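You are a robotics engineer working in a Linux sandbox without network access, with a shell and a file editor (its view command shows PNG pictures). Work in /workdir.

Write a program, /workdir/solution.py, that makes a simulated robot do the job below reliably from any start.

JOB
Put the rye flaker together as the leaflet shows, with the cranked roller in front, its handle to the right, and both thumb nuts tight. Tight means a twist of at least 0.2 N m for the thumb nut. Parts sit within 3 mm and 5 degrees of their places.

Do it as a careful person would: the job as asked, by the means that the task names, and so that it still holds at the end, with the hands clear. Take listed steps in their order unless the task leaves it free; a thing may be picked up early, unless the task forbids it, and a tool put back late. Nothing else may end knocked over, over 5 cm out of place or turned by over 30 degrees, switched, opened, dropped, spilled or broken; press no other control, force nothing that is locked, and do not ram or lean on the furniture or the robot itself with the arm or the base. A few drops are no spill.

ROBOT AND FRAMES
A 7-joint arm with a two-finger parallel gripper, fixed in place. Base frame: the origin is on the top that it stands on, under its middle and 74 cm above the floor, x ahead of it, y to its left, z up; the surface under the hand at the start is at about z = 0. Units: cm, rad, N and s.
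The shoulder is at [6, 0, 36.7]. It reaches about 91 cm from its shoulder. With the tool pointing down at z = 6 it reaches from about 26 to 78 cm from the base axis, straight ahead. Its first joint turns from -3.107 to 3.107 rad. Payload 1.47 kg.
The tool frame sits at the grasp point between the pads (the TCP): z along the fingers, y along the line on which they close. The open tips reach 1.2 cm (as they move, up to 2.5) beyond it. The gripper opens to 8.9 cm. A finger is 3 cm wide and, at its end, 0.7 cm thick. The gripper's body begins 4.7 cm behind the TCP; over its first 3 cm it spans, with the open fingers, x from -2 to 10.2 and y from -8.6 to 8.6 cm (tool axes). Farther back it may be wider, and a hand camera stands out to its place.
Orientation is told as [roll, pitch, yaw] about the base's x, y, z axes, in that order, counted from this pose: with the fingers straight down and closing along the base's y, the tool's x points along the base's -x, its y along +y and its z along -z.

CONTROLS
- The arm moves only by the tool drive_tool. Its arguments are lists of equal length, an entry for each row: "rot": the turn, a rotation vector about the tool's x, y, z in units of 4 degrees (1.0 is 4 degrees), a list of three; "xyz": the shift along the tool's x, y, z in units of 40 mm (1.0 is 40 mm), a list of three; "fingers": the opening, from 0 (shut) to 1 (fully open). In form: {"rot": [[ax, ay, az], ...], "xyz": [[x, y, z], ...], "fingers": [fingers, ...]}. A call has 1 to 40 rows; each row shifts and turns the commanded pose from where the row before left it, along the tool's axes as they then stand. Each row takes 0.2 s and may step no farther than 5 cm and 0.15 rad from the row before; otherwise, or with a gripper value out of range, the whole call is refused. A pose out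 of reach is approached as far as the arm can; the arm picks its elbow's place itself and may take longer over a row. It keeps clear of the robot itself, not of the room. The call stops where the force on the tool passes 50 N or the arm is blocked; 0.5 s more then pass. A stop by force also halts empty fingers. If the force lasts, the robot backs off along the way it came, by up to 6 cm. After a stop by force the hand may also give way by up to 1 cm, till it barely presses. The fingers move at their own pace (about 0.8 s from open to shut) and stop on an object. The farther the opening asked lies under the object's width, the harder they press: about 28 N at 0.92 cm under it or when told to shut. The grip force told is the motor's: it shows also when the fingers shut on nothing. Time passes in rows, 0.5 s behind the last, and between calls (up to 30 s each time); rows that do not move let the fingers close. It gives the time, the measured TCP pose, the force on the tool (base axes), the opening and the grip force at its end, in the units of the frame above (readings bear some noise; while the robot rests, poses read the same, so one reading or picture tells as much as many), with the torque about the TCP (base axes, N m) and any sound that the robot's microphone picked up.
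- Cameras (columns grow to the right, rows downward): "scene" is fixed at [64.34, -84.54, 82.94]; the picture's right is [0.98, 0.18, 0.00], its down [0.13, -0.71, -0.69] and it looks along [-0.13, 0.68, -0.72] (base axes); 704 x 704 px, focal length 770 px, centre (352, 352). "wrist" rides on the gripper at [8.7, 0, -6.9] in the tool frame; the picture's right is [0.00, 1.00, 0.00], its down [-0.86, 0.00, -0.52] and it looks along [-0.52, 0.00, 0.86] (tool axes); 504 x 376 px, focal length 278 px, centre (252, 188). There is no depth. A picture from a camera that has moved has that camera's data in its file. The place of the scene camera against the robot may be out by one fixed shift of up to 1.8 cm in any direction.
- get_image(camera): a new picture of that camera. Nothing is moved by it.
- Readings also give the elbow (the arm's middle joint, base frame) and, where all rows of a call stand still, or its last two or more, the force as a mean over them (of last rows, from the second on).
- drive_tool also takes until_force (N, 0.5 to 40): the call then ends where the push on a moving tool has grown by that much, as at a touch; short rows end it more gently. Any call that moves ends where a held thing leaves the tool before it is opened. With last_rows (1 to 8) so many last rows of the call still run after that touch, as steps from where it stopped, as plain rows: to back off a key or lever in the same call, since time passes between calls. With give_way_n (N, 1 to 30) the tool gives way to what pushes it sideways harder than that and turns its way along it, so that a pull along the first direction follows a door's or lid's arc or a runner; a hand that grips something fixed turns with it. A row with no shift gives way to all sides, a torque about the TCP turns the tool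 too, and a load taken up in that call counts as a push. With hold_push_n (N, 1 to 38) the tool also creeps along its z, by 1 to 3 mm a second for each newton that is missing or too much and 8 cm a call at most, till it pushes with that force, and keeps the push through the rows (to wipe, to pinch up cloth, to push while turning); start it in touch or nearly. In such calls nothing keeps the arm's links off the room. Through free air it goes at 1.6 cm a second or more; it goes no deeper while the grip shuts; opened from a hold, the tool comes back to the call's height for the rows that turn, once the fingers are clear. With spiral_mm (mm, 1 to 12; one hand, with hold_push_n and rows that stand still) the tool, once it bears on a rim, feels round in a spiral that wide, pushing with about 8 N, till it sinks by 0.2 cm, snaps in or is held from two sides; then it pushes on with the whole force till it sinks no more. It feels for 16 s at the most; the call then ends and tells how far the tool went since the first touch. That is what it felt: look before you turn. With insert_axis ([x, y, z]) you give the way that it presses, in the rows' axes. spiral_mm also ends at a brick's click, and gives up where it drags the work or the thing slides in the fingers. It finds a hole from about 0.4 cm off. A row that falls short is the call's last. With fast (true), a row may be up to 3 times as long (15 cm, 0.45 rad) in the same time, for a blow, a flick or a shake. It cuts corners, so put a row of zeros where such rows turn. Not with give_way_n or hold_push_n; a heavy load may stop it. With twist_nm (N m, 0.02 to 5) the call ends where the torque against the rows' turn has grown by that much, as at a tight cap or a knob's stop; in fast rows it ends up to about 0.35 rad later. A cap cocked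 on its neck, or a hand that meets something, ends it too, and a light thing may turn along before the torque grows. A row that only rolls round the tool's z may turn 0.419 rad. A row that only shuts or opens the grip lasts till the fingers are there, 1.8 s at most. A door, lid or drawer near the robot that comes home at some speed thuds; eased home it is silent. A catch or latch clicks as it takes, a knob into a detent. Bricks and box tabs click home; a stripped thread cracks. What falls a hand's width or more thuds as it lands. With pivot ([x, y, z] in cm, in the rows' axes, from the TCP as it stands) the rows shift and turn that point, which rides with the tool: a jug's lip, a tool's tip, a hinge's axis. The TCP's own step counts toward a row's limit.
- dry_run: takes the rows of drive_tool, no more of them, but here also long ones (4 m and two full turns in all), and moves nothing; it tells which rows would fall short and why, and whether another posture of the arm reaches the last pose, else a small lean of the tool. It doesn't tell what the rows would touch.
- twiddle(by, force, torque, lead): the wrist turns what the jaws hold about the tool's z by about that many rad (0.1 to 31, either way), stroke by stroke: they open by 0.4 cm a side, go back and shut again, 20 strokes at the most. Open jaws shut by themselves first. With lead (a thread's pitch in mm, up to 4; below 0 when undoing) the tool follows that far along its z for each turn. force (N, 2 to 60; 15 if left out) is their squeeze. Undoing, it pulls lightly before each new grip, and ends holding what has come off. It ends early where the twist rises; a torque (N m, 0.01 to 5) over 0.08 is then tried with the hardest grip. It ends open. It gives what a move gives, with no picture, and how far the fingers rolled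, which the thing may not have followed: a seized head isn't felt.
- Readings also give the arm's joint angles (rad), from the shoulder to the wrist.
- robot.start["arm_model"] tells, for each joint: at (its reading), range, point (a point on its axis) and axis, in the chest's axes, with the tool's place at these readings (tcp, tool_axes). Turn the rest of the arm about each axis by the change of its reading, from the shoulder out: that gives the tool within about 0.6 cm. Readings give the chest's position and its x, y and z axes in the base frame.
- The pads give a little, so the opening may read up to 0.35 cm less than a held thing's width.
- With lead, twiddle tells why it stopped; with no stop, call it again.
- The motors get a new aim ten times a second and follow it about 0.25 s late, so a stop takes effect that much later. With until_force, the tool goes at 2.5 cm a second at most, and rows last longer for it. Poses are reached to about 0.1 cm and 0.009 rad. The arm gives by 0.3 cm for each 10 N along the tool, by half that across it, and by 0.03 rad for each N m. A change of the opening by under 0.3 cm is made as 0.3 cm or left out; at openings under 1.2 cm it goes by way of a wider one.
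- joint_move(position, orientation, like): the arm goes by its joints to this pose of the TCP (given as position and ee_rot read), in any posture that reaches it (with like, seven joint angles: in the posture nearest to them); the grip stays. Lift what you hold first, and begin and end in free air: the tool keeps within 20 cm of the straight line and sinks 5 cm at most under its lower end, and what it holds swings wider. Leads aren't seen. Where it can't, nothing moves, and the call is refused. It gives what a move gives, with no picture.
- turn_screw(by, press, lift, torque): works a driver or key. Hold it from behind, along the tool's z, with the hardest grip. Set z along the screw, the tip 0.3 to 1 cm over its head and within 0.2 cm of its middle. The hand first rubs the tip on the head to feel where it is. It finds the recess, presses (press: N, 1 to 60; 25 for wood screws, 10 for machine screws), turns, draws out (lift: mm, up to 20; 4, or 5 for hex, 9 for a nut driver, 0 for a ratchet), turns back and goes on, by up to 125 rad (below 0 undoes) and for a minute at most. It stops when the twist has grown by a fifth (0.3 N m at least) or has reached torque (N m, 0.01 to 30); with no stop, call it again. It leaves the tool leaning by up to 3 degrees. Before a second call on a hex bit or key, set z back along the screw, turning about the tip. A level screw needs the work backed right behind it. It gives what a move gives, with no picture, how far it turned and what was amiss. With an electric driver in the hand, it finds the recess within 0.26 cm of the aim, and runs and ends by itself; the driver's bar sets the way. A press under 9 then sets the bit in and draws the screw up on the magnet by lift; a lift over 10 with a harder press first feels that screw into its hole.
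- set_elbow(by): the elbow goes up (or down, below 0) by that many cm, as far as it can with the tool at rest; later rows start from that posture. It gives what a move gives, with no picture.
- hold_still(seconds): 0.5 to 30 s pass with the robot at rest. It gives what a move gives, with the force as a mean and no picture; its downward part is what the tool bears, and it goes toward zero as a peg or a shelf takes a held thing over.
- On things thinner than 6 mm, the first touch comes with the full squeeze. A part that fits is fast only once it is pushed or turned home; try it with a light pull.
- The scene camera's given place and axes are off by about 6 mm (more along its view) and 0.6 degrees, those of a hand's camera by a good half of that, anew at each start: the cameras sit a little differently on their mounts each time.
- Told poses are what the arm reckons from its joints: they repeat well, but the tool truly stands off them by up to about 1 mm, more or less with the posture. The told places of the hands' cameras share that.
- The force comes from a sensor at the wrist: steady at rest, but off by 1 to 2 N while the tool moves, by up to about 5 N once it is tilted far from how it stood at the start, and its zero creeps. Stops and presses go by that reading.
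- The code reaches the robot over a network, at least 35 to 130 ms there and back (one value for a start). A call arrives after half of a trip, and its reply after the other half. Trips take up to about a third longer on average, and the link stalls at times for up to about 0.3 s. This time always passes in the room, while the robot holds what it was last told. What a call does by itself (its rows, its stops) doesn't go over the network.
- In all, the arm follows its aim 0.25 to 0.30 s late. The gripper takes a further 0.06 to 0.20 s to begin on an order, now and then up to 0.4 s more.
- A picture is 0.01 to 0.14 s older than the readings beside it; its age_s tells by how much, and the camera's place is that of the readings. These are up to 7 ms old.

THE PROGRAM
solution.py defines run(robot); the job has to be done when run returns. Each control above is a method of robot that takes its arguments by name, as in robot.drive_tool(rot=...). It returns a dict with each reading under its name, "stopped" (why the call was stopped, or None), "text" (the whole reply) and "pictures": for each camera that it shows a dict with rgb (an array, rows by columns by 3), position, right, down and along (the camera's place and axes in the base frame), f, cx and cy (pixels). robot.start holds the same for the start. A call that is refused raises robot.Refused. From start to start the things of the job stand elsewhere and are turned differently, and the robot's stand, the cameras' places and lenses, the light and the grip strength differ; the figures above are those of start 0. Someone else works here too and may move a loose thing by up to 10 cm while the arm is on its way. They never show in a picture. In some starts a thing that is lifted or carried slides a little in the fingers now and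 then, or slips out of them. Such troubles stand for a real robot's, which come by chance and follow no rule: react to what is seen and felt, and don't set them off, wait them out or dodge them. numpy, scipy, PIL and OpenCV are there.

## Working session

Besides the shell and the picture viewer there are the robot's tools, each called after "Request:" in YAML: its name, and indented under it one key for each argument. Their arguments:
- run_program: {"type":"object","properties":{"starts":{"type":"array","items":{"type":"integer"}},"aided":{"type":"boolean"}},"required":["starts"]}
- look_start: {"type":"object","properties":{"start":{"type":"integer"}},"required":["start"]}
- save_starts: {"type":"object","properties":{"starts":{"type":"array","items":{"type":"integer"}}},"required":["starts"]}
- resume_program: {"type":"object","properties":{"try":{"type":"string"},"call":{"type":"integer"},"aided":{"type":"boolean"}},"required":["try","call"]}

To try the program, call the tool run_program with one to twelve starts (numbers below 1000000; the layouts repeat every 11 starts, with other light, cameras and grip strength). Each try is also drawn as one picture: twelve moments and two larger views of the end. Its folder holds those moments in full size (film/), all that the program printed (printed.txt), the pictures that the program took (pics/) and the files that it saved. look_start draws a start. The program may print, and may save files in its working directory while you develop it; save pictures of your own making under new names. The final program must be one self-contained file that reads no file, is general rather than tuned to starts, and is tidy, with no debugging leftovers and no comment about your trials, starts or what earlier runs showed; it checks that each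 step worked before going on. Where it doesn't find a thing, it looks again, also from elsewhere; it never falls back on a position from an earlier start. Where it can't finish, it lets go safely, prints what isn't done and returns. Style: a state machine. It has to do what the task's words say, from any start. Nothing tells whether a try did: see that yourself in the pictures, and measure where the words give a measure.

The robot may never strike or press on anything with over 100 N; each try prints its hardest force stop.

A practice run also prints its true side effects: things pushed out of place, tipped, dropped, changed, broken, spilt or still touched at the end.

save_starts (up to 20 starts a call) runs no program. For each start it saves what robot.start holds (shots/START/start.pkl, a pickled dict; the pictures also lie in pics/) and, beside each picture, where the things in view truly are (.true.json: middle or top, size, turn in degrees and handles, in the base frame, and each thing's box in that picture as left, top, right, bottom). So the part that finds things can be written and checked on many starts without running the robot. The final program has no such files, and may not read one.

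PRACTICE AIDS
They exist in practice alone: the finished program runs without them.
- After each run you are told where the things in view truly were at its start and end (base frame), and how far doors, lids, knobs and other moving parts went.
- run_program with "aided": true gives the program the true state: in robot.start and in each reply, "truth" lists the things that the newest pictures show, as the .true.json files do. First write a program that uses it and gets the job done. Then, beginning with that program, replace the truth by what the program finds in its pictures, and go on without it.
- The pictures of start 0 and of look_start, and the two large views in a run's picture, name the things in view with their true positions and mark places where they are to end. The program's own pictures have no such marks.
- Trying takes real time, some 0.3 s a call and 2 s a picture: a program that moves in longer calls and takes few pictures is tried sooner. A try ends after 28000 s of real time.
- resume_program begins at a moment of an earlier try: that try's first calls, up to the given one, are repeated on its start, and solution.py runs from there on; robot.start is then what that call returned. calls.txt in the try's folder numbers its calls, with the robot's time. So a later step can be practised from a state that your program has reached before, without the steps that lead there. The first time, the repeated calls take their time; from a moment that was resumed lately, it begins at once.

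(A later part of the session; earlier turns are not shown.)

```bash
cd /workdir && wc -l src/*.py && cat build.py && cat w/t94.py && ls | tail -30
```

```text
    21 src/a_head.py
   196 src/b_geom.py
   281 src/c_parts.py
   497 src/d_vision.py
   214 src/e_arm.py
   133 src/f_world.py
   475 src/g_plan.py
   184 src/h_hand.py
   249 src/i_eyes.py
   350 src/j_job.py
  2600 total
import sys,glob
src=''.join(open(f).read() for f in sorted(glob.glob('/workdir/src/[a-z]_*.py')))
for extra in sys.argv[1:]: src+='\n'+open(extra).read()
open('/workdir/solution.py','w').write(src)
compile(src,'solution.py','exec')
exec(open('/workdir/w/L.py').read())
import types
run=sys.argv[1]; sh=load(run+'/')
groups=[[i] for i,p in enumerate(sh) if p['state'] in ('push',) or p['state']=='check' and sh[i-1]['state']=='push']
ins=[i for i,p in enumerate(sh) if p['state']=='inspect']; groups+=[ins[k:k+3] for k in range(0,len(ins),3)]
for g in groups:
    _,J,W,P=rebuild(run,g[0]); eyes=Eyes(types.SimpleNamespace(world=W)); views=[view(sh[i]) for i in g]; c=W.one('catcher')
    for v in views: eyes.measure_frame(v)
    seat=W.one('frame').T@pose((0,0,FLOOR)); others=W.shapes([c]); S=c.shape
    print(g,sh[g[0]]['state'],'eye',placed(inverse(seat),views[0].eye).round(),'n',tally(S,seat,views,others)[1])
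    print('   agree',' '.join('%.1f:%.2f'%(y,agreement(S,seat@pose((0,y,0)),views,others)) for y in np.arange(-.9,.55,.1)))
    out=[]
    for d in (-.15,0,.15,.25,.3,.4,.6):
        s2=seat@pose((0,d,0)); T,sc=eyes.fit_in_guides('catcher',s2,views,others); out.append('%.2f->%.2f(z%.2f)'%(d,*(inverse(seat)@T)[1:3,3]))
    print('   ',*out)
build.py
pics
runs
shots
solution.py
src
start0
w
```

```bash
cd /workdir && cat src/i_eyes.py
```

```text
# ---------------------------------------------------------------- finding and measuring

# Rings of pictures round the arm: radius, spacing and offset. The later ones fill the gaps of the first.
SCANS = (((30, 0.7, 0.0), (66, 0.42, 0.0)), ((48, 0.6, 0.3), (80, 0.35, 0.2)), ((20, 0.8, 0.4), (58, 0.4, 0.1)))
SLANTS = (0.1, 0.3, 0.5, 0.7, 0.9)  # pitches of the hand for a look from the side
SEARCH_ORDER = ("plate", "catcher", "hopper", "cranked roller", "plain roller", "bearing", "panel", "keeper", "nut")


class Eyes:
    """Keeps the world up to date from the hand camera's pictures."""

    def __init__(self, hand):
        self.hand, self.world = hand, hand.world
        self.views = []  # the pictures taken since something was last moved
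        self.scans = itertools.cycle(SCANS)

    def scan(self):
        """Take pictures of the whole table from high up."""
        hand, world = self.hand, self.world
        targets = [tuple(placed(spin(2, a), (radius, 0, 0)) + world.joints.shoulder * (1, 1, 0))
                   for radius, spacing, first in next(self.scans) for a in np.arange(first - 2.8, 2.8, spacing)]
        while on_table := [target for target in targets if world.inside_rim(target) > 2]:
            target = min(on_table, key=lambda at: np.linalg.norm(at - hand.arm.tool[:3, 3]))
            targets.remove(target)
            for view in hand.look_at(np.array(target), 46.0):
                self.views.append(view)
                world.add_table(view)

    def look_round(self, at, distance, turns, pitches=SLANTS):
        for turn in turns:
            self.views += self.hand.look_at(at, distance, turns=(turn, turn - 0.5, turn + 0.5), pitches=pitches)

    def spot_leaflet(self):
        """Its foot covers a wide patch of the table, whose top shows before it and to both sides."""
        world, tried, starts = self.world, [], []
        under = [(x, y, 0) for x in np.linspace(-18, 18, 9) for y in (3, 7, 11)]
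        beside = [(x, -2, 0) for x in np.linspace(-20, 20, 11)] + [(s * 23, y, 0) for s in SIDES for y in (0, 4, 8)]
        cells = world.cells()
        cells = cells[(np.abs(world.covered(cells) - 1) < 0.8) & (np.linalg.norm(cells, axis=1) > 25)]
        for yaw in np.arange(0, 2 * PI, 0.07):
            foot, around = (cells[:, None] + placed(spin(2, yaw), points) for points in (under, beside))
            hidden = (world.covered(foot) > 1.5) & (world.inside_rim(foot) > 0)
            merit = hidden.mean(1) * (world.covered(around) < 1.5).mean(1)
            tried += [(merit[k], yaw, *cells[k, :2]) for k in np.argsort(merit)[-3:]]
        for _, yaw, x, y in sorted(tried, reverse=True):
            T = upright(x, y, yaw)
            if len(starts) < 8 and all(gap(T, U)[0] > 3 or gap(T, U)[1] > 0.15 for U in starts):
                starts.append(T)
        T, _ = self.fit_leaflet(starts)
        T, score = self.fit_leaflet([T @ pose((x, y, 0)) for x in (0, -4, 4) for y in (0, -2.5)])
        if score > DOUBTFUL:
            world.things.append(Thing("leaflet", T))
            world.square_walls()

    def fit_leaflet(self, starts):
        """The best fit of its lower edges from these poses on; the score counts both edges and colour."""
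        shape, outlines = SHAPES["leaflet"], [view.silhouette for view in self.views]
        fits = [fit(shape, fit(shape, T, outlines, slack=5.0)[0], outlines, slack=2.0) for T in starts]
        return best_of((T, np.sqrt(edges * coloured("leaflet", T, self.views, ()))) for T, edges in fits)

    def calibrate(self, frame, views):
        """Fit the camera's mount to pictures of the frame from all sides. False if they don't agree.

        The frame's posts look the same from the front and from the back, so both ways round are tried.
        """
        mount = self.hand.mount
        for start in sorted(itertools.product((0, -0.7, 0.7), repeat=3), key=np.linalg.norm)[:7]:
            mount[:], T = pose(start), frame.T
            for slack in (2.0, 1.5, 1.0, 0.6, 0.3):
                T, score = fit(frame.shape, T, views, slack=slack, calibrate=True)
                T = max((T, T @ spin(2, PI)), key=lambda U: evidence(frame.shape, U, views, ()))
            if score > 0.62:
                frame.T = T
                return True
        mount[:] = np.eye(4)
        return False

    def search(self, kind, cells, ways, views, but=()):
        return Search(kind, views, self.world.shapes(but)).among(cells, ways)

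    def spot(self, kind, cells):
        """Add an upright thing to the world if the pictures show one; a doubtful one is seen from closer."""
        T, score = self.search(kind, cells, [np.eye(4)], self.views)
        if DOUBTFUL < score < 0.68:
            middle = placed(T, SHAPES[kind].middle)
            self.look_round(middle, 30.0, (-0.9, 0.9))
            T, score = self.search(kind, self.world.cells(middle, 4.0), [np.eye(4)], self.views)
        if score > LIKELY:
            self.world.things.append(Thing(kind, same_way(kind, T, T, self.views, self.world.shapes())))
        return score > LIKELY

    def spot_fallen(self, kind, cells):
        """The same for a part that may lie in any way, on the table or on other things."""
        world, shape, tried = self.world, SHAPES[kind], []
        T, score = self.search(kind, cells, lies(kind), self.views)
        on_table = [placed(T, shape.middle)] if score > DOUBTFUL else []
        for at in itertools.chain(on_table, Hunt(kind, self.views, world.things).places(cells)):
            if all(np.linalg.norm(at - other) > shape.radius for other in tried):
                tried.append(at)
                self.look_round(at, 30.0, (-0.9, 0.9))
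                if thing := self.make_out(kind, at):
                    world.things.append(thing)
                    return True
        return False

    def make_out(self, kind, at):
        """The fallen part that the nearest pictures show at this place, or None."""
        views = sorted(self.views, key=lambda view: np.linalg.norm(view.eye - at) + 99 * ~view.sees(at[None])[0])[:5]
        shape, others = SHAPES[kind], self.world.shapes()
        flat, score = self.search(kind, self.world.cells(at, 4.0), lies(kind), views)
        free, merit = Hunt(kind, views, self.world.things).near(at)
        rival = max(evidence(shape, flat, views, others), 0) if score > LIKELY else 0
        propped = merit > LIKELY and evidence(shape, free, views, others) > 1.2 * rival + 20
        if not propped and score < LIKELY:
            return None
        T = free if propped else flat
        thing = Thing(kind, same_way(kind, T, rim_up(T, views) if kind == "catcher" else T, views, others))
        thing.fallen, thing.propped = True, propped
        return thing

    def refresh(self, thing):
        """Follow an upright thing that may have been nudged."""
        search = Search(thing.kind, self.views, self.world.shapes([thing]))
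        T, score = search.likeliest([search.settle(thing.T, 1.0), search.near(thing.at, np.eye(4))])
        if score > LIKELY:
            self.world.move(thing, same_way(thing.kind, T, thing.T, self.views, search.others))

    def spot_riders(self, carrier, fallen):
        """Which of its parts a carrier holds in which slot; one that has fallen may only seem to be there."""
        world = self.world
        self.refresh(carrier)
        for kind in CARRIED[carrier.kind][0]:
            others, shifts = world.shapes(), (0, -1, 1, -2, 2, -3, 3) if kind == "panel" else (0,)
            slots = [slot @ pose((x, 0, 0)) for slot in world.free_slots(carrier) for x in shifts]
            slots = [T for T in slots if kind in world.missing() and marked(kind, T, self.views, others)]
            if slots:
                T, score = best_of(fit_in_slot(SHAPES[kind], T, self.views, others) for T in slots)
                if score > (LIKELY if kind in fallen else 0.35) and coloured(kind, T, self.views, others) > 0.4:
                    world.things.append(Thing(kind, T, carrier))

    def spot_in_guides(self, step):
        """Add a step's part to the world if it has slipped into its own guides."""
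        frame, others = self.world.one("frame"), self.world.shapes()
        T, _ = self.fit_in_guides(step.kind, frame.T @ pose(step.seat), self.views, others)
        if likeness(step.kind, T, self.views, others) > LIKELY:
            thing = Thing(step.kind, T, frame)
            self.world.things.append(thing)
            if step.kind not in ("catcher", "nut") and self.in_seat(thing, step, self.views):
                self.world.seated[step] = thing

    def look_into_loss(self, at, step):
        """Look round the place where a thing went missing: it may have nudged its neighbours or found its seat."""
        world = self.world
        self.look_round(at, 36.0, (0, -1.6, 1.6))
        for thing in world.things:
            upright_alone = not (thing.carrier or thing.fallen or thing.kind in ("frame", "leaflet"))
            if upright_alone and np.linalg.norm(thing.at - at) < 20:
                self.refresh(thing)
        if step.kind in world.missing() and np.linalg.norm(world.one("frame").at - at) < 15:
            self.spot_in_guides(step)

    def spot_parts(self, cells, fallen):
        """Find the missing parts; `fallen` names the kinds that may lie in any way."""
        world = self.world
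        for kind, (kinds, _) in CARRIED.items():
            if set(kinds) & set(world.missing()) and (world.one(kind) or self.spot(kind, cells)):
                self.spot_riders(world.one(kind), fallen)
        for kind in SEARCH_ORDER:
            if kind in fallen or kind not in CARRIER:
                while kind in world.missing() and (self.spot_fallen if kind in fallen else self.spot)(kind, cells):
                    pass

    def measure(self, thing, view):
        """Bring a thing's pose up to date; False if it is not there."""
        world = self.world
        if thing.carrier:
            if not self.measure(thing.carrier, view):
                return False
            thing.T, score = fit_in_slot(thing.shape, thing.T, [view], world.shapes([thing]))
            return score > 0.4 and coloured(thing.kind, thing.T, [view], world.shapes([thing])) > 0.3
        if thing.propped:
            thing.T, _ = fit(thing.shape, thing.T, [view], world.shapes([thing]), 0.4, IN_SEAT, pose(thing.middle))
            return likeness(thing.kind, thing.T, [view], world.shapes([thing])) > DOUBTFUL
        if thing.kind == "frame" and self.measure_frame(view):
            return True
        search = Search(thing.kind, [view], world.shapes([thing]))
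        ways = lies(thing.kind) if thing.fallen else [np.eye(4)]
        middle = thing.middle * (1, 1, 0)
        T, score = search.likeliest([search.settle(thing.T, 0.5)] + [search.near(middle, lie) for lie in ways])
        if score < SURE:
            T, score = best_of([(T, score), self.search(thing.kind, world.cells(middle, 13.0), ways, [view], [thing])])
        found = score > LIKELY
        if not found:  # the search is blind where other things stand behind this one, or where it shines
            T, edges = fit(thing.shape, thing.T, [view], search.others, 0.5)
            found = edges > 0.8 or likeness(thing.kind, T, [view], search.others) > SURE
        if found:
            world.move(thing, same_way(thing.kind, T, thing.T, [view], search.others))
        return found

    def measure_frame(self, view):
        """Refine the frame's pose if the picture shows enough of it; False if it is not there."""
        frame = self.world.one("frame")
        others = self.world.shapes([frame])
        shown = len(visible_edges(frame.shape, frame.T, view, others)[0])
        T, score = fit(frame.shape, frame.T, [view], others, 0.35)
        if shown < 250:
            return shown < 60 or score > 0.3
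        if score > 0.45:
            self.world.move(frame, T)
        return score > 0.45

    def still_there(self, thing, view):
        T, score = fit(thing.shape, thing.T, [view], self.world.shapes([thing]), 0.4, IN_SEAT)
        return score > 0.35 and gap(T, thing.T)[0] < 0.5

    def notice_changes(self, view, but):
        """Follow the other things that have been moved out of this picture's places. True if there are any."""
        world, changed = self.world, False
        for thing in [thing for thing in world.things if thing not in but and not thing.carrier]:
            if view.sees(thing.middle[None])[0] and thing.kind != "leaflet":
                search = Search(thing.kind, [view], world.shapes([thing, *world.riders(thing)]))
                if search.has_gone(thing.T) and not self.still_there(thing, view):
                    changed = True
                    if not self.measure(thing, view) and thing.kind != "frame":
                        self.hand.lose(thing, thing.middle)
        return changed

    def fit_in_guides(self, kind, seat, views, others):
        """The best pose of a part in its seat or on the way into it, and its score."""
        out, most = (-self.world.one("frame").T[:3, 1], 10.0) if kind == "catcher" else (UP, 3.5)
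        fits = [fit(SHAPES[kind], shifted(seat, far * out), views, others, 0.3, IN_SEAT)
                for far in np.arange(0, most, 0.6)]
        T, score = best_of((T, score + 0.08 * (gap(T, seat)[0] < 0.25)) for T, score in fits)
        return same_way(kind, T, seat, views, others), score

    def in_seat(self, thing, step, views, within=0.35):
        """Whether a part sits in its seat; if not, it gets the pose in which it is seen, or is lost."""
        seat = closest_turn(thing.kind, self.world.one("frame").T @ pose(step.seat), thing.T)
        T, score = self.fit_in_guides(thing.kind, seat, views, self.world.shapes([thing]))
        far, angle = gap(T, seat)
        if score < 0.4:
            self.hand.lose(thing, seat[:3, 3])
            return False
        swings = thing.kind in ("cranked roller", "plain roller", "nut")
        seated = far < within and (angle < 0.07 or swings)
        thing.T = seat if seated else T
        return seated
```

```bash
cd /workdir && cat src/j_job.py
```

```text
# ---------------------------------------------------------------- the job

MOST_TRIES = 40  # plans and troubles in one step
MOST_PUSHES = 4  # after so many the catcher is as far in as it goes


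class Job:
    """The state machine. Each state is a method that returns the next state; a Trouble leads to `recover`."""

    def __init__(self, robot):
        self.robot, self.hand = robot, Hand(robot)
        self.arm, self.world, self.planner = self.hand.arm, self.hand.world, self.hand.planner
        self.eyes = Eyes(self.hand)
        self.step = self.thing = self.grip = self.path = None
        self.parking = False  # the thing in hand is only to be set down elsewhere
        self.fallen = set()  # the kinds of which a part may have fallen
        self.tries = collections.Counter()

    def run(self):
        state = self.rise
        while state:
            try:
                state = state()
            except Exception as trouble:  # whatever it is, the part in hand must not be left hanging
                print("trouble:", trouble)
                state = None if state == self.give_up else self.recover

    @property
    def frame(self):
        return self.world.one("frame")

    def seat(self, height=0.0):
        """The pose of the part that far over its seat."""
        return shifted(self.frame.T @ self.path[-1], height * UP)

    # ------------------------------------------------------------ getting to know the table

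    def rise(self):
        """See where the table is, and bring the hand over it."""
        self.world.add_table(View(self.robot.start["pictures"]["scene"]))
        self.hand.climb()
        return self.survey

    def survey(self):
        """Look over the table for the leaflet and the frame."""
        eyes, world = self.eyes, self.world
        self.tries[None] += 4
        eyes.scan()
        if eyes.views and not world.one("leaflet"):
            eyes.spot_leaflet()
        if not world.one("leaflet"):
            raise Trouble("the leaflet was not found")
        world.unknown = 11.0
        T, score = eyes.search("frame", world.cells(), [np.eye(4)], eyes.views)
        if score < DOUBTFUL:
            raise Trouble("the frame was not found")
        world.things.append(Thing("frame", T))
        return self.calibrate

    def calibrate(self):
        """See the frame from all sides; that tells how the camera sits on the hand."""
        eyes, frame, leaflet, views = self.eyes, self.frame, self.world.one("leaflet"), []
        for turn in (-2.4, -0.8, 0.8, 2.4):
            views += self.hand.look_at(frame.at + 7 * UP, 22.0, turns=(turn, 0.8 * turn, 1.15 * turn), pitches=(0, 0.2))
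        if len(views) < 3 or not eyes.calibrate(frame, views):
            self.world.forget(frame)
            eyes.views = []
            raise Trouble("the frame does not look as it should")
        eyes.views += views
        leaflet.T = eyes.fit_leaflet([leaflet.T])[0]
        return self.find

    def find(self):
        """Look for the missing parts: where one was lost, then all over the table, then lying in any way."""
        eyes, world, lost = self.eyes, self.world, self.hand.lost
        world.unknown, self.hand.lost = 11.0, None
        if lost is not None:
            eyes.look_into_loss(lost, self.step)
        eyes.spot_parts(world.cells() if lost is None else world.cells(lost, 25.0), self.fallen)
        for scan in range(3):
            if world.missing():
                eyes.scan()
                eyes.spot_parts(world.cells(), self.fallen | set(world.missing() if scan else ()))
        world.unknown, eyes.views = 8.5, []
        if world.missing():
            print("not found:", ", ".join(world.missing()))
        return self.choose

    # ------------------------------------------------------------ taking a part

    def choose(self):
        """Take up the leaflet's next step."""
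        self.step = next((step for step in STEPS if step not in self.world.seated), None)
        if self.step is None:
            return self.inspect
        return self.plan if self.world.loose(self.step.kind) or self.hand.lost is not None else self.give_up

    def plan(self):
        """Choose a part and a grip; a part may first have to go to a better place."""
        self.tries[self.step] += 1
        if self.tries[self.step] > MOST_TRIES:
            return self.give_up
        if self.hand.lost is not None:
            return self.find
        self.thing = self.world.loose(self.step.kind)[0]
        if self.thing.kind == "catcher" and self.thing.carrier:
            return self.push
        for bend in (BENT, STRETCHED):
            self.arm.joints.low[3] = bend
            if move := self.planner.move_for(self.step):
                self.thing, self.grip, self.parking = move
                return self.reach
        return self.drag

    def drag(self):
        """Draw a part that can't be gripped where it lies into the open, under the shut fingers."""
        arm, hand = self.arm, self.hand
        thing = self.thing = max(self.world.loose(self.step.kind), key=lambda part: part.fallen)
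        way = None if thing.carrier else self.planner.dragging(thing)
        if way is None:
            print(f"no way to bring the {thing.kind} to its seat")
            return self.give_up
        tool, by = way
        self.tries[self.step] += 3
        self.fallen.add(thing.kind)
        arm.grip(0.0)
        hand.travel(backed(tool, APPROACH))
        if not hand.feel(backed(tool, 1.5), 5.0, 2.5) and hand.feel(backed(tool, -0.5), 4.0, 1.0):
            hand.line(shifted(arm.aim, -0.25 * UP))
            hand.feel(shifted(arm.aim, by), 20.0, 2.5)
        hand.lose(thing, arm.tool[:3, 3])
        hand.line(backed(arm.aim, APPROACH), speed=10.0)
        return self.plan

    def reach(self):
        """Go over the part and look at it once more: it or a neighbour may have been moved."""
        thing, grip, before = self.thing, self.grip, self.thing.T
        self.arm.grip(grip.opening)
        self.hand.travel(backed(grip.tool(before), APPROACH))
        view = self.hand.look()
        if not self.eyes.measure(thing, view):
            self.hand.lose(thing if thing.carrier in (None, self.frame) else thing.carrier, thing.middle)
            raise Trouble(f"the {thing.kind} is not where it was")
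        far, angle = gap(before, thing.T)
        if self.eyes.notice_changes(view, [thing, thing.carrier]) or far > 1.5 or angle > 0.3:
            return self.plan
        return self.take if np.isfinite(self.planner.pick_cost(thing, thing.T, grip)) else self.plan

    def take(self):
        """Come down round the part, grip it and lift it clear."""
        hand, thing = self.hand, self.thing
        tool = self.grip.tool(thing.T)
        hand.line(backed(tool, 5.5))
        if hand.feel(backed(tool, 4.0), 5.0, 2.5) or not self.eyes.still_there(thing, hand.look()):
            raise Trouble(f"the {thing.kind} is no longer before the fingers")
        if hand.feel(tool, 5.0, 2.5) and gap(self.arm.tool, tool)[0] > 0.2:
            raise Trouble(f"the fingers met something on the way to the {thing.kind}")
        guided = thing.carrier is self.frame
        hand.close_on(thing, self.grip)
        if not guided:
            hand.line(shifted(tool, LIFT * UP), speed=8.0)
        elif hand.feel(shifted(tool, (self.step.entry + 0.6) * UP), 10.0, 2.5):
            return self.screw if thing.kind == "nut" else self.insert
        return self.park if self.parking else self.carry

    def park(self):
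        """Set the part down on a free place, or in its rest or holder."""
        hand, thing, grip = self.hand, self.thing, self.grip
        seating = self.planner.seating(thing, self.step) if thing.kind == self.step.kind else ()
        parking = functools.partial(self.planner.parking, thing, thing.T, grip)
        place, grip.place = parking(seating) or grip.place or parking(()), None
        if place is None:
            raise Trouble(f"no place to set the {thing.kind} down")
        T, carrier = place
        hand.travel(grip.tool(shifted(T, 5 * UP)))
        hand.unloaded = self.arm.rest()
        view = hand.look()
        with contextlib.suppress(Trouble):  # a part that hangs askew is set down all the same
            hand.follow_slide(view)
        if carrier:
            slot = inverse(carrier.T) @ T
            self.eyes.measure(carrier, view)
            T = carrier.T @ slot
        hand.bring(shifted(T, (MOST_SLIDE + 0.5) * UP), speed=8.0, settle=1)
        hand.lead(T, 0.5 if carrier else MOST_SLIDE)
        hand.let_go(T @ inverse(roll_of(thing.kind, T)) if carrier else T, carrier)  # a crank swings down
        if grip.topples:
            self.fallen.add(thing.kind)
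            hand.lose(thing, thing.middle)
        return self.plan

    # ------------------------------------------------------------ seating it

    def carry(self):
        """Bring the part over its seat."""
        planner, thing = self.planner, self.thing
        self.path = planner.way_in(thing, planner.ways_in(thing, self.step), self.grip)[1]
        if self.path is None:
            return self.park
        self.hand.travel(self.grip.tool(self.frame.T @ self.path[0]))
        return self.align

    def align(self):
        """Measure the part and the frame in one picture, from high up and again just over the guides."""
        hand = self.hand
        hand.unloaded = self.arm.rest()
        for height in (1.1, 0.7):
            view = hand.look()
            slid = hand.follow_slide(view)
            if not self.eyes.measure_frame(view):
                if not self.eyes.measure(self.frame, view):
                    raise Trouble("the frame is not where it was")
                return self.back_out
            if slid and self.planner.way_in(self.thing, [(0, self.path)], self.grip)[1] is None:
                return self.back_out
            hand.bring(shifted(self.frame.T @ self.path[1], (self.step.entry + height) * UP), speed=8.0, settle=2)
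        return {"catcher": self.slide, "nut": self.screw}.get(self.step.kind, self.insert)

    def insert(self):
        self.hand.lead(self.seat(), min(1.3, self.step.entry - 0.5))
        self.hand.let_go(self.seat(), self.frame)
        return self.check

    def slide(self):
        """Lower the catcher before its rails and slide it in as far as the hand can go."""
        hand, start = self.hand, self.frame.T @ self.path[1]
        hand.lead(shifted(start, -0.1 * UP), 0.6)
        hand.line(shifted(self.arm.aim, 0.15 * UP))
        hand.lead(self.seat(), 0.3, self.frame.T[:3, 1], beyond=0.0)
        hand.let_go(self.seat(-0.1), self.frame)
        return self.push

    def push(self):
        """See that the catcher stands no farther out than it was left, and push it home."""
        hand, catcher, frame = self.hand, self.thing, self.frame.T
        out = placed(inverse(frame), catcher.at)[1]
        way = self.planner.shove(out, [catcher], 0.2)
        if way is None:
            raise Trouble("no room to push the catcher")
        opening, (above, start, end, away) = way
        self.arm.grip(opening)
        hand.travel(above)
        self.eyes.in_seat(catcher, self.step, [hand.look()])
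        if catcher not in self.world.things:
            raise Trouble("the catcher is not between its rails")
        if placed(inverse(frame), catcher.at)[1] < out - 0.35:
            return self.plan
        if hand.feel(start, 5.0, 2.5):
            catcher.T = frame @ pose((0, out - 0.8, FLOOR))
            raise Trouble("the fingers met something before the catcher")
        self.tries["push"] += 1
        hand.feel(end, min(3.0 + 2 * self.tries["push"], 20.0), 2.0)
        short = (inverse(frame) @ (end - self.arm.tool))[1, 3] - OVER_PUSH
        hand.line(away, speed=10.0, settle=1)
        catcher.T = frame @ pose((0, -short, FLOOR))
        return self.plan if short > 0.35 and self.tries["push"] < MOST_PUSHES else self.check

    def screw(self):
        """Put the nut on its stud, run it down, and turn it till it has borne the tight twist twice in a row."""
        hand, arm, tight = self.hand, self.arm, []
        hand.lead(self.seat(THREAD_START), 0.55)
        for _ in range(2):
            if hand.left_to(self.seat(), -UP) > 0.15:
                arm.run_down()
        arm.grip(self.grip.loose + 0.3)
        while tight[-2:] != [True, True] and len(tight) < 12:
            tight.append(arm.stroke(self.seat(0.45 + tip_reach(self.grip.width))[:3, 3], self.grip.loose + 0.3))
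        hand.gripped = 0.0
        hand.let_go(self.seat(), self.frame)
        if not all(tight[-2:]):
            raise Trouble("the nut does not come tight")
        return self.check

    def check(self):
        """See that the part sits in its seat."""
        view = self.hand.look()
        self.eyes.measure_frame(view)
        if not self.eyes.in_seat(self.thing, self.step, [view]):
            raise Trouble(f"the {self.thing.kind} does not sit in its seat")
        self.world.seated[self.step] = self.thing
        return self.choose

    # ------------------------------------------------------------ troubles and the end

    def recover(self):
        """Get clear of whatever went wrong, and go on from what is known now."""
        arm, hand = self.arm, self.hand
        self.tries[self.step] += 2
        if self.tries[self.step] > MOST_TRIES:
            return self.give_up
        if self.step is None:
            return self.find if self.frame else self.rise
        self.planner.snags.append(arm.aim)
        if hand.load:
            return self.back_out
        if self.thing not in self.world.things and self.thing.carrier in (None, self.frame):
            self.fallen.add(self.thing.kind)
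        arm.grip(max(arm.opening, arm.width, self.grip.loose))
        if arm.aim[2, 3] < STUD_TOP + 4:
            arm.feel(backed(arm.aim, APPROACH), 10.0)
        if sum(gap(arm.aim, T)[0] < 1 for T in self.planner.snags) > 2:
            hand.climb()
        return self.plan

    def back_out(self):
        """Draw the held part out of its guides; try again once, and after that grip it anew."""
        arm, frame = self.arm, self.frame
        self.tries[self.step] += 1
        rise = STUD_TOP + 1.5 - self.planner.lowest(arm.aim, arm.width, self.hand.load)
        if np.linalg.norm((arm.aim[:3, 3] - frame.at)[:2]) > 18:
            rise = LIFT
        self.hand.feel(shifted(arm.aim, max(rise, 0.5) * UP), 20.0, 2.5)
        return self.park if self.parking or self.tries[self.step] % 6 < 3 else self.carry

    def inspect(self):
        """Look at the whole flaker from the front, where it also shows if the catcher has crept out again."""
        eyes, world, frame = self.eyes, self.world, self.frame
        front = yaw_of(frame.T) - PI / 2 - self.arm.joints.bearing(frame.at)
        eyes.look_round(placed(frame.T, (0, -4, 8)), 30.0, (front - 0.6, front, front + 0.6), (-0.1, -0.25, 0.05, 0.2))
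        views, eyes.views = eyes.views, []
        for view in views:
            eyes.measure_frame(view)
        for step, thing in list(world.seated.items()):
            shown = sum(len(visible_edges(thing.shape, thing.T, view, world.shapes([thing]))[0]) for view in views)
            strict = step.kind == "catcher" and self.tries["push"] < MOST_PUSHES
            if shown > 100 and not eyes.in_seat(thing, step, views, 0.2 if strict else 0.35):
                del world.seated[step]
                return self.choose
        print("the flaker is together")
        return None

    def give_up(self):
        """Set down what is held, go clear and tell what is left."""
        arm, hand = self.arm, self.hand
        try:
            if hand.load:
                self.park()
        except (Trouble, self.robot.Refused):
            if hand.load:
                arm.feel(shifted(arm.aim, -arm.aim[2, 3] * UP), 4.0)
                arm.grip(self.grip.loose)
        arm.feel(shifted(arm.aim, APPROACH * UP), 10.0)
        print("not done:", ", ".join(step.kind for step in STEPS if step not in self.world.seated))
        return None


def run(robot):
    Job(robot).run()
```

```bash
cd /workdir && sed -n 1,290p src/d_vision.py
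```

```text
# ---------------------------------------------------------------- pictures and edge fitting

# Ranges of warmth, greenness and brightness, each against the table's.
PAINTS = {
    "table": ((-0.14, 0.12), (-0.05, 0.05), (-0.9, 0.6)),
    "black": ((0.1, 0.58), (-0.1, 0.05), (-9, -0.1)),
    "pale": ((0.22, 0.64), (-0.08, 0.04), (-0.5, 9)),
    "wood": ((0.65, 1.35), (-0.02, 0.11), (-1.0, 9)),
    "bronze": ((0.5, 9), (0.085, 0.4), (-9, 9)),
    "green": ((0.1, 0.75), (0.12, 9), (-9, 9)),
    "copper": ((0.4, 9), (-9, -0.025), (-9, 9)),
    "red": ((0.3, 9), (-9, -0.07), (-9, 9)),
    "blue": ((-9, 0.12), (-9, -0.035), (-9, 9)),
}
GLARE = {"pale": (240, 225, 0), "bronze": (240, 225, 0), "copper": (240, 0, 0)}  # shine hides the colour from here on


class View:
    """A picture and its camera. mount (a pose) corrects the told place of a hand camera."""

    def __init__(self, picture, mount=None, blockers=()):
        self.rgb = np.asarray(picture["rgb"], np.uint8)
        axes = np.array([picture["right"], picture["down"], picture["along"]], float).T
        self.told = pose(picture["position"], Rotation.from_matrix(axes).as_matrix())
        self.mount = np.eye(4) if mount is None else mount
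        self.f = float(picture["f"])
        self.centre = np.array([picture["cx"], picture["cy"]], float) - 0.5
        self.size = np.array(self.rgb.shape[1::-1])
        self.blockers = list(blockers)
        root = np.sqrt(self.rgb.astype(np.float32) / 255)
        grey = root.mean(2, keepdims=True)
        colour = cv2.GaussianBlur(root - grey, (0, 0), 0.8)
        self.tones = cv2.GaussianBlur(grey, (0, 0), 0.5)[..., None] + 2.0 * colour

    @property
    def camera(self):
        return self.told @ self.mount

    @property
    def eye(self):
        return self.camera[:3, 3]

    def colours(self):
        logs = np.log(cv2.GaussianBlur(self.rgb.astype(np.float32), (0, 0), 0.7) + 8)
        colours = logs @ np.float32([[1, -1 / 2, 1 / 3], [0, 1, 1 / 3], [-1, -1 / 2, 1 / 3]])
        warmth = colours[..., 0]
        return colours - np.median(colours[warmth < np.percentile(warmth, 5) + 0.1], axis=0)

    def paint(self, name):
        low, high = np.array(PAINTS[name]).T
        glare = np.all(self.rgb > GLARE.get(name, 255), axis=2)
        return (cv2.inRange(self.colours, low, high) > 0) | glare

    def table_points(self):
        """Places where the table's top shows."""
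        patches = ndimage.label(ndimage.binary_opening(self.paint("table"), iterations=3))[0]
        large = np.bincount(patches.ravel()) > 1500
        large[0] = False
        return self.on_level(np.argwhere(large[patches][::4, ::4])[:, ::-1] * 4, 0)[:, :2]

    def silhouette(self):
        """The same view with no edges in it but those of the table's colour."""
        view = copy.copy(self)
        view.tones = cv2.GaussianBlur(np.float32(self.paint("table")), (0, 0), 1.0)[..., None]
        return view

    def uncovered(self, others):
        """The pixels that show neither the hand nor the others."""
        mask = np.zeros(self.rgb.shape[:2], np.uint8)
        for shape, T in self.blockers + list(others):
            for solid in shape.solids:
                corners = placed(T, solid.corners)
                if np.any((corners - self.eye) @ self.camera[:3, 2] > 1):
                    outline = cv2.convexHull(np.clip(self.project(corners), -1e4, 1e4).astype(np.int32))
                    cv2.fillConvexPoly(mask, outline, 1)
        mask[[0, -1]] = mask[:, [0, -1]] = 1
        return cv2.dilate(mask, np.ones((5, 5))) == 0

    def project(self, points):
        q = placed(inverse(self.camera), points)
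        return self.centre + self.f * q[..., :2] / np.maximum(q[..., 2:], 1e-3)

    def within(self, pixels, margin=0):
        return np.all((pixels >= margin) & (pixels <= self.size - 1 - margin), axis=-1)

    def rays(self, pixels):
        q = np.concatenate([(pixels - self.centre) / self.f, np.ones_like(pixels[..., :1])], -1)
        return q @ self.camera[:3, :3].T

    def on_level(self, pixels, z):
        rays = self.rays(np.asarray(pixels, float))
        return self.eye + rays * (z - self.eye[2]) / np.minimum(rays[..., 2:], -1e-3)

    def sees(self, points, others=(), grown=0.15):
        """Which points are in the picture and hidden neither by the hand nor by the others."""
        seen = self.within(self.project(points), 4)
        for shape, T in self.blockers + list(others):
            back = inverse(T)
            eye, local = placed(back, self.eye), placed(back, points)
            way = local - eye
            t = np.clip(way @ (shape.middle - eye) / np.sum(way * way, 1), 0, 1)
            near = seen & (np.linalg.norm(eye + t[:, None] * way - shape.middle, axis=1) < shape.radius + 0.5)
            if near.any():
                seen[near] = shape.crossing(eye, local[near], grown) >= 1
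        return seen


def pick(image, pixels):
    """The image's values at places between its pixels."""
    flat = pixels.reshape(-1, 2).astype(np.float32)
    count = len(flat)
    flat = np.vstack([flat, np.zeros((1024 - count % 1024, 2), np.float32)]).reshape(-1, 1024, 2)
    values = cv2.remap(image, flat, None, cv2.INTER_LINEAR, borderMode=cv2.BORDER_REPLICATE)
    return values.reshape((-1,) + image.shape[2:])[:count].reshape(pixels.shape[:-1] + image.shape[2:])


def visible_edges(shape, T, view, others=()):
    """The edge points (in the shape's own axes) that the view shows, with their tangents."""
    eye = placed(inverse(T), view.eye)
    points, tangents = shape.edges(eye)
    way = points - eye
    far = np.linalg.norm(way, axis=1)
    keep = np.abs(np.sum(way * tangents, 1)) < 0.94 * far
    keep &= view.within(view.project(placed(T, points)), 4)
    keep[keep] = shape.crossing(eye, points[keep], -0.004) >= 1 - 0.01 / far[keep]
    keep[keep] = view.sees(placed(T, points[keep]), others)
    return points[keep], tangents[keep]


def find_edges(view, points, tangents, reach):
    """Look across the expected edges. Gives their normals, where they are found, and how clearly."""
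    pixels = view.project(points)
    along = view.project(points + 0.01 * tangents) - pixels
    along /= np.linalg.norm(along, axis=1, keepdims=True) + 1e-9
    normals = along[:, ::-1] * (1, -1)
    steps = np.arange(-np.ceil(reach) - 1.5, np.ceil(reach) + 1.51, 0.5)
    grid = pixels[:, None] + steps[:, None] * normals[:, None]
    profile = sum(pick(view.tones, grid + k * along[:, None]) for k in (-1.2, 0, 1.2)) / 3
    slope = np.linalg.norm(profile[:, 2:] - profile[:, :-2], axis=2)
    before, here, after, steps = slope[:, :-2], slope[:, 1:-1], slope[:, 2:], steps[2:-2]
    merit = np.sqrt(here) * ((here >= before) & (here > after)) * np.exp(-(steps / reach) ** 2)
    rows, best = np.arange(len(points)), merit.argmax(1)
    b, h, a = before[rows, best], here[rows, best], after[rows, best]
    offset = steps[best] + np.clip(0.25 * (b - a) / (b - 2 * h + a - 1e-9), -0.25, 0.25)
    clear = np.clip((h - 0.015) / 0.05, 0, 1) * (merit[rows, best] > 0)
    return normals, pixels + offset[:, None] * normals, clear


DOUBTFUL, LIKELY, SURE = 0.42, 0.58, 0.74  # scores of a search

# How far a thing may be off, along and about x, y and z.
ON_TABLE = (3.0, 3.0, 0.02, 0.001, 0.001, 0.5)
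ANYHOW = (1.0, 1.0, 0.5, 0.2, 0.2, 0.3)
IN_SLOT = (0.3, 0.05, 0.02, 0.001, 0.001, 0.005)
IN_SEAT = (0.2, 0.2, 0.2, 0.03, 0.03, 0.03)
IN_HAND = (0.3, 0.04, 0.1, 0.005, 0.04, 0.005)
SAGGED = (0.001, 0.001, 0.3, 0.001, 0.001, 0.001)
SLIPPED = (0.3, 0.01, 0.5, 0.002, 0.1, 0.002)
MOUNT_PLAY = (0.3, 0.3, 0.3, 0.005, 0.005, 0.005)


def nudged(T, twist):
    return T @ pose(twist[:3], turned(twist[3:]))


def fit(shape, T, views, others=(), slack=0.6, play=ON_TABLE, about=None, calibrate=False):
    """Move a shape till its edges lie on those in the pictures.

    slack: how far from their places the edges are looked for at first.
    play: how far it may be off along and about the axes of the pose `about` (upright if left out).
    With calibrate the camera's mount is fitted too. Gives the pose and the share of edges found.
    """
    about = pose(T[:3, 3]) if about is None else about
    rest = inverse(about) @ T
    stiff = 1 / np.r_[play, MOUNT_PLAY if calibrate else np.full(6, 1e-6)] ** 2
    total, mount = np.zeros(12), views[0].mount
    start = mount.copy()
    for share in (1.0, 0.8, 0.55, 0.35, 0.2, 0.0):
        found = []
        for view in views:
            points, tangents = visible_edges(shape, T, view, others)
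            if len(points):
                world = placed(T, points)
                reach = max(2.0, share * slack * view.f / np.linalg.norm(world.mean(0) - view.eye))
                found.append((view, points, reach) + find_edges(view, world, tangents @ T[:3, :3].T, reach))
        if not found:
            return T, 0.0
        for _ in range(3):
            H, g = np.diag(stiff), -stiff * total
            for view, points, reach, normals, targets, clear in found:
                world = placed(T, points)
                q = placed(inverse(view.camera), world)
                miss = np.sum(normals * (targets - view.project(world)), 1)
                pull = np.c_[normals, -np.sum(normals * q[:, :2], 1) / q[:, 2]] * view.f / q[:, 2:]
                own = pull @ view.camera[:3, :3].T @ about[:3, :3]
                J = np.hstack([own, np.cross(placed(inverse(about), world), own), -pull, np.cross(pull, q)])
                weight = 0.25 * clear / (1 + (miss / max(0.6, 0.3 * reach)) ** 2)
                H += J.T @ (J * weight[:, None])
                g += J.T @ (weight * miss)
            total += np.linalg.solve(H, g)
            T = nudged(about, total[:6]) @ rest
            if calibrate:
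                mount[:] = nudged(start, total[6:])
    return T, agreement(shape, T, views, others)


def tally(shape, T, views, others):
    """How many of a shape's edge points the pictures show in their place, and how many they should."""
    hits = count = 0
    for view in views:
        points, tangents = visible_edges(shape, T, view, others)
        if len(points):
            world = placed(T, points)
            allowed = max(1.3, 0.07 * view.f / np.linalg.norm(world - view.eye, axis=1).mean())
            normals, targets, clear = find_edges(view, world, tangents @ T[:3, :3].T, 2 * allowed)
            miss = np.sum(normals * (targets - view.project(world)), 1)
            hits += np.sum(clear * np.exp(-(miss / allowed) ** 4))
            count += len(points)
    return hits, count


def agreement(shape, T, views, others=()):
    hits, count = tally(shape, T, views, others)
    return hits / max(count, 30)


def traced(shape, T, view, others):
    """A copy of a placed shape whose edges are the ones that this picture shows on it."""
    dx, dy = (cv2.Sobel(view.tones, -1, *order) for order in ((1, 0), (0, 1)))
    pixels = np.argwhere(cv2.Canny(np.int16(1000 * dx), np.int16(1000 * dy), 120, 200))[:, ::-1].astype(float)
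    dx, dy = pick(dx, pixels), pick(dy, pixels)
    heading = np.arctan2(2 * np.sum(dx * dy, 1), np.sum(dx * dx - dy * dy, 1)) / 2
    tangents = np.c_[-np.sin(heading), np.cos(heading)] @ view.camera[:3, :2].T
    _, pixels, clear = find_edges(view, view.eye + view.rays(pixels), tangents, 1.0)
    far = shape.crossing(placed(inverse(T), view.eye), placed(inverse(T), view.eye + view.rays(pixels)), 0.1)
    points = view.eye + view.rays(pixels) * np.minimum(far, 99.0)[:, None]
    good = np.isfinite(far) & (clear > 0.5) & view.sees(points, others)
    across, along = (np.flatnonzero(good & ((np.abs(np.sin(heading)) > 0.5) == way)) for way in (True, False))
    keep = np.r_[across, along[::len(along) // (len(across) + 1) + 1]]  # edges across the picture tell of a slide
    found = copy.copy(shape)
    found.solids, found.points, found.tangents = [], placed(inverse(T), points[keep]), tangents[keep] @ T[:3, :3]
    return found


def best_of(fits):
    return max(fits, key=lambda found: found[1])


def evidence(shape, T, views, others):
    """The edges that speak for a pose less those that speak against it."""
    hits, count = tally(shape, T, views, others)
    return 2 * hits - count


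def likeliest(shape, fits, views, others):
    """The best of some fits; of those that are nearly as good, the one that accounts for most edges."""
    close = [found for found in fits if found[1] >= 0.85 * best_of(fits)[1]]
    return max(close, key=lambda found: evidence(shape, found[0], views, others))


def painted(paint, points, views, others):
    """The share of these points, where they are in sight, that show a colour."""
    shown = np.concatenate([pick(np.float32(view.paint(paint)), view.project(points[view.sees(points, others)]))
                            for view in views])
    return shown.sum() / (len(shown) + 3)


def coloured(kind, T, views, others):
    return painted(COLOURS[kind], placed(T, SHAPES[kind].filling), views, others)


def mark_points(kind):
    return circle(np.array(MARKS[kind][1]), UP, 0.4, 12)[0]


def marked(kind, T, views, others):
    """Whether a thing's mark, if it has one, shows where this pose has it."""
    return kind not in MARKS or painted(MARKS[kind][0], placed(T, mark_points(kind)), views, others) > 0.25


def turned_over(T):
    """The catcher's pose with its top and bottom exchanged."""
    return T @ pose((0, 0, 3.4)) @ spin(1, PI)


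def rim_up(T, views):
```

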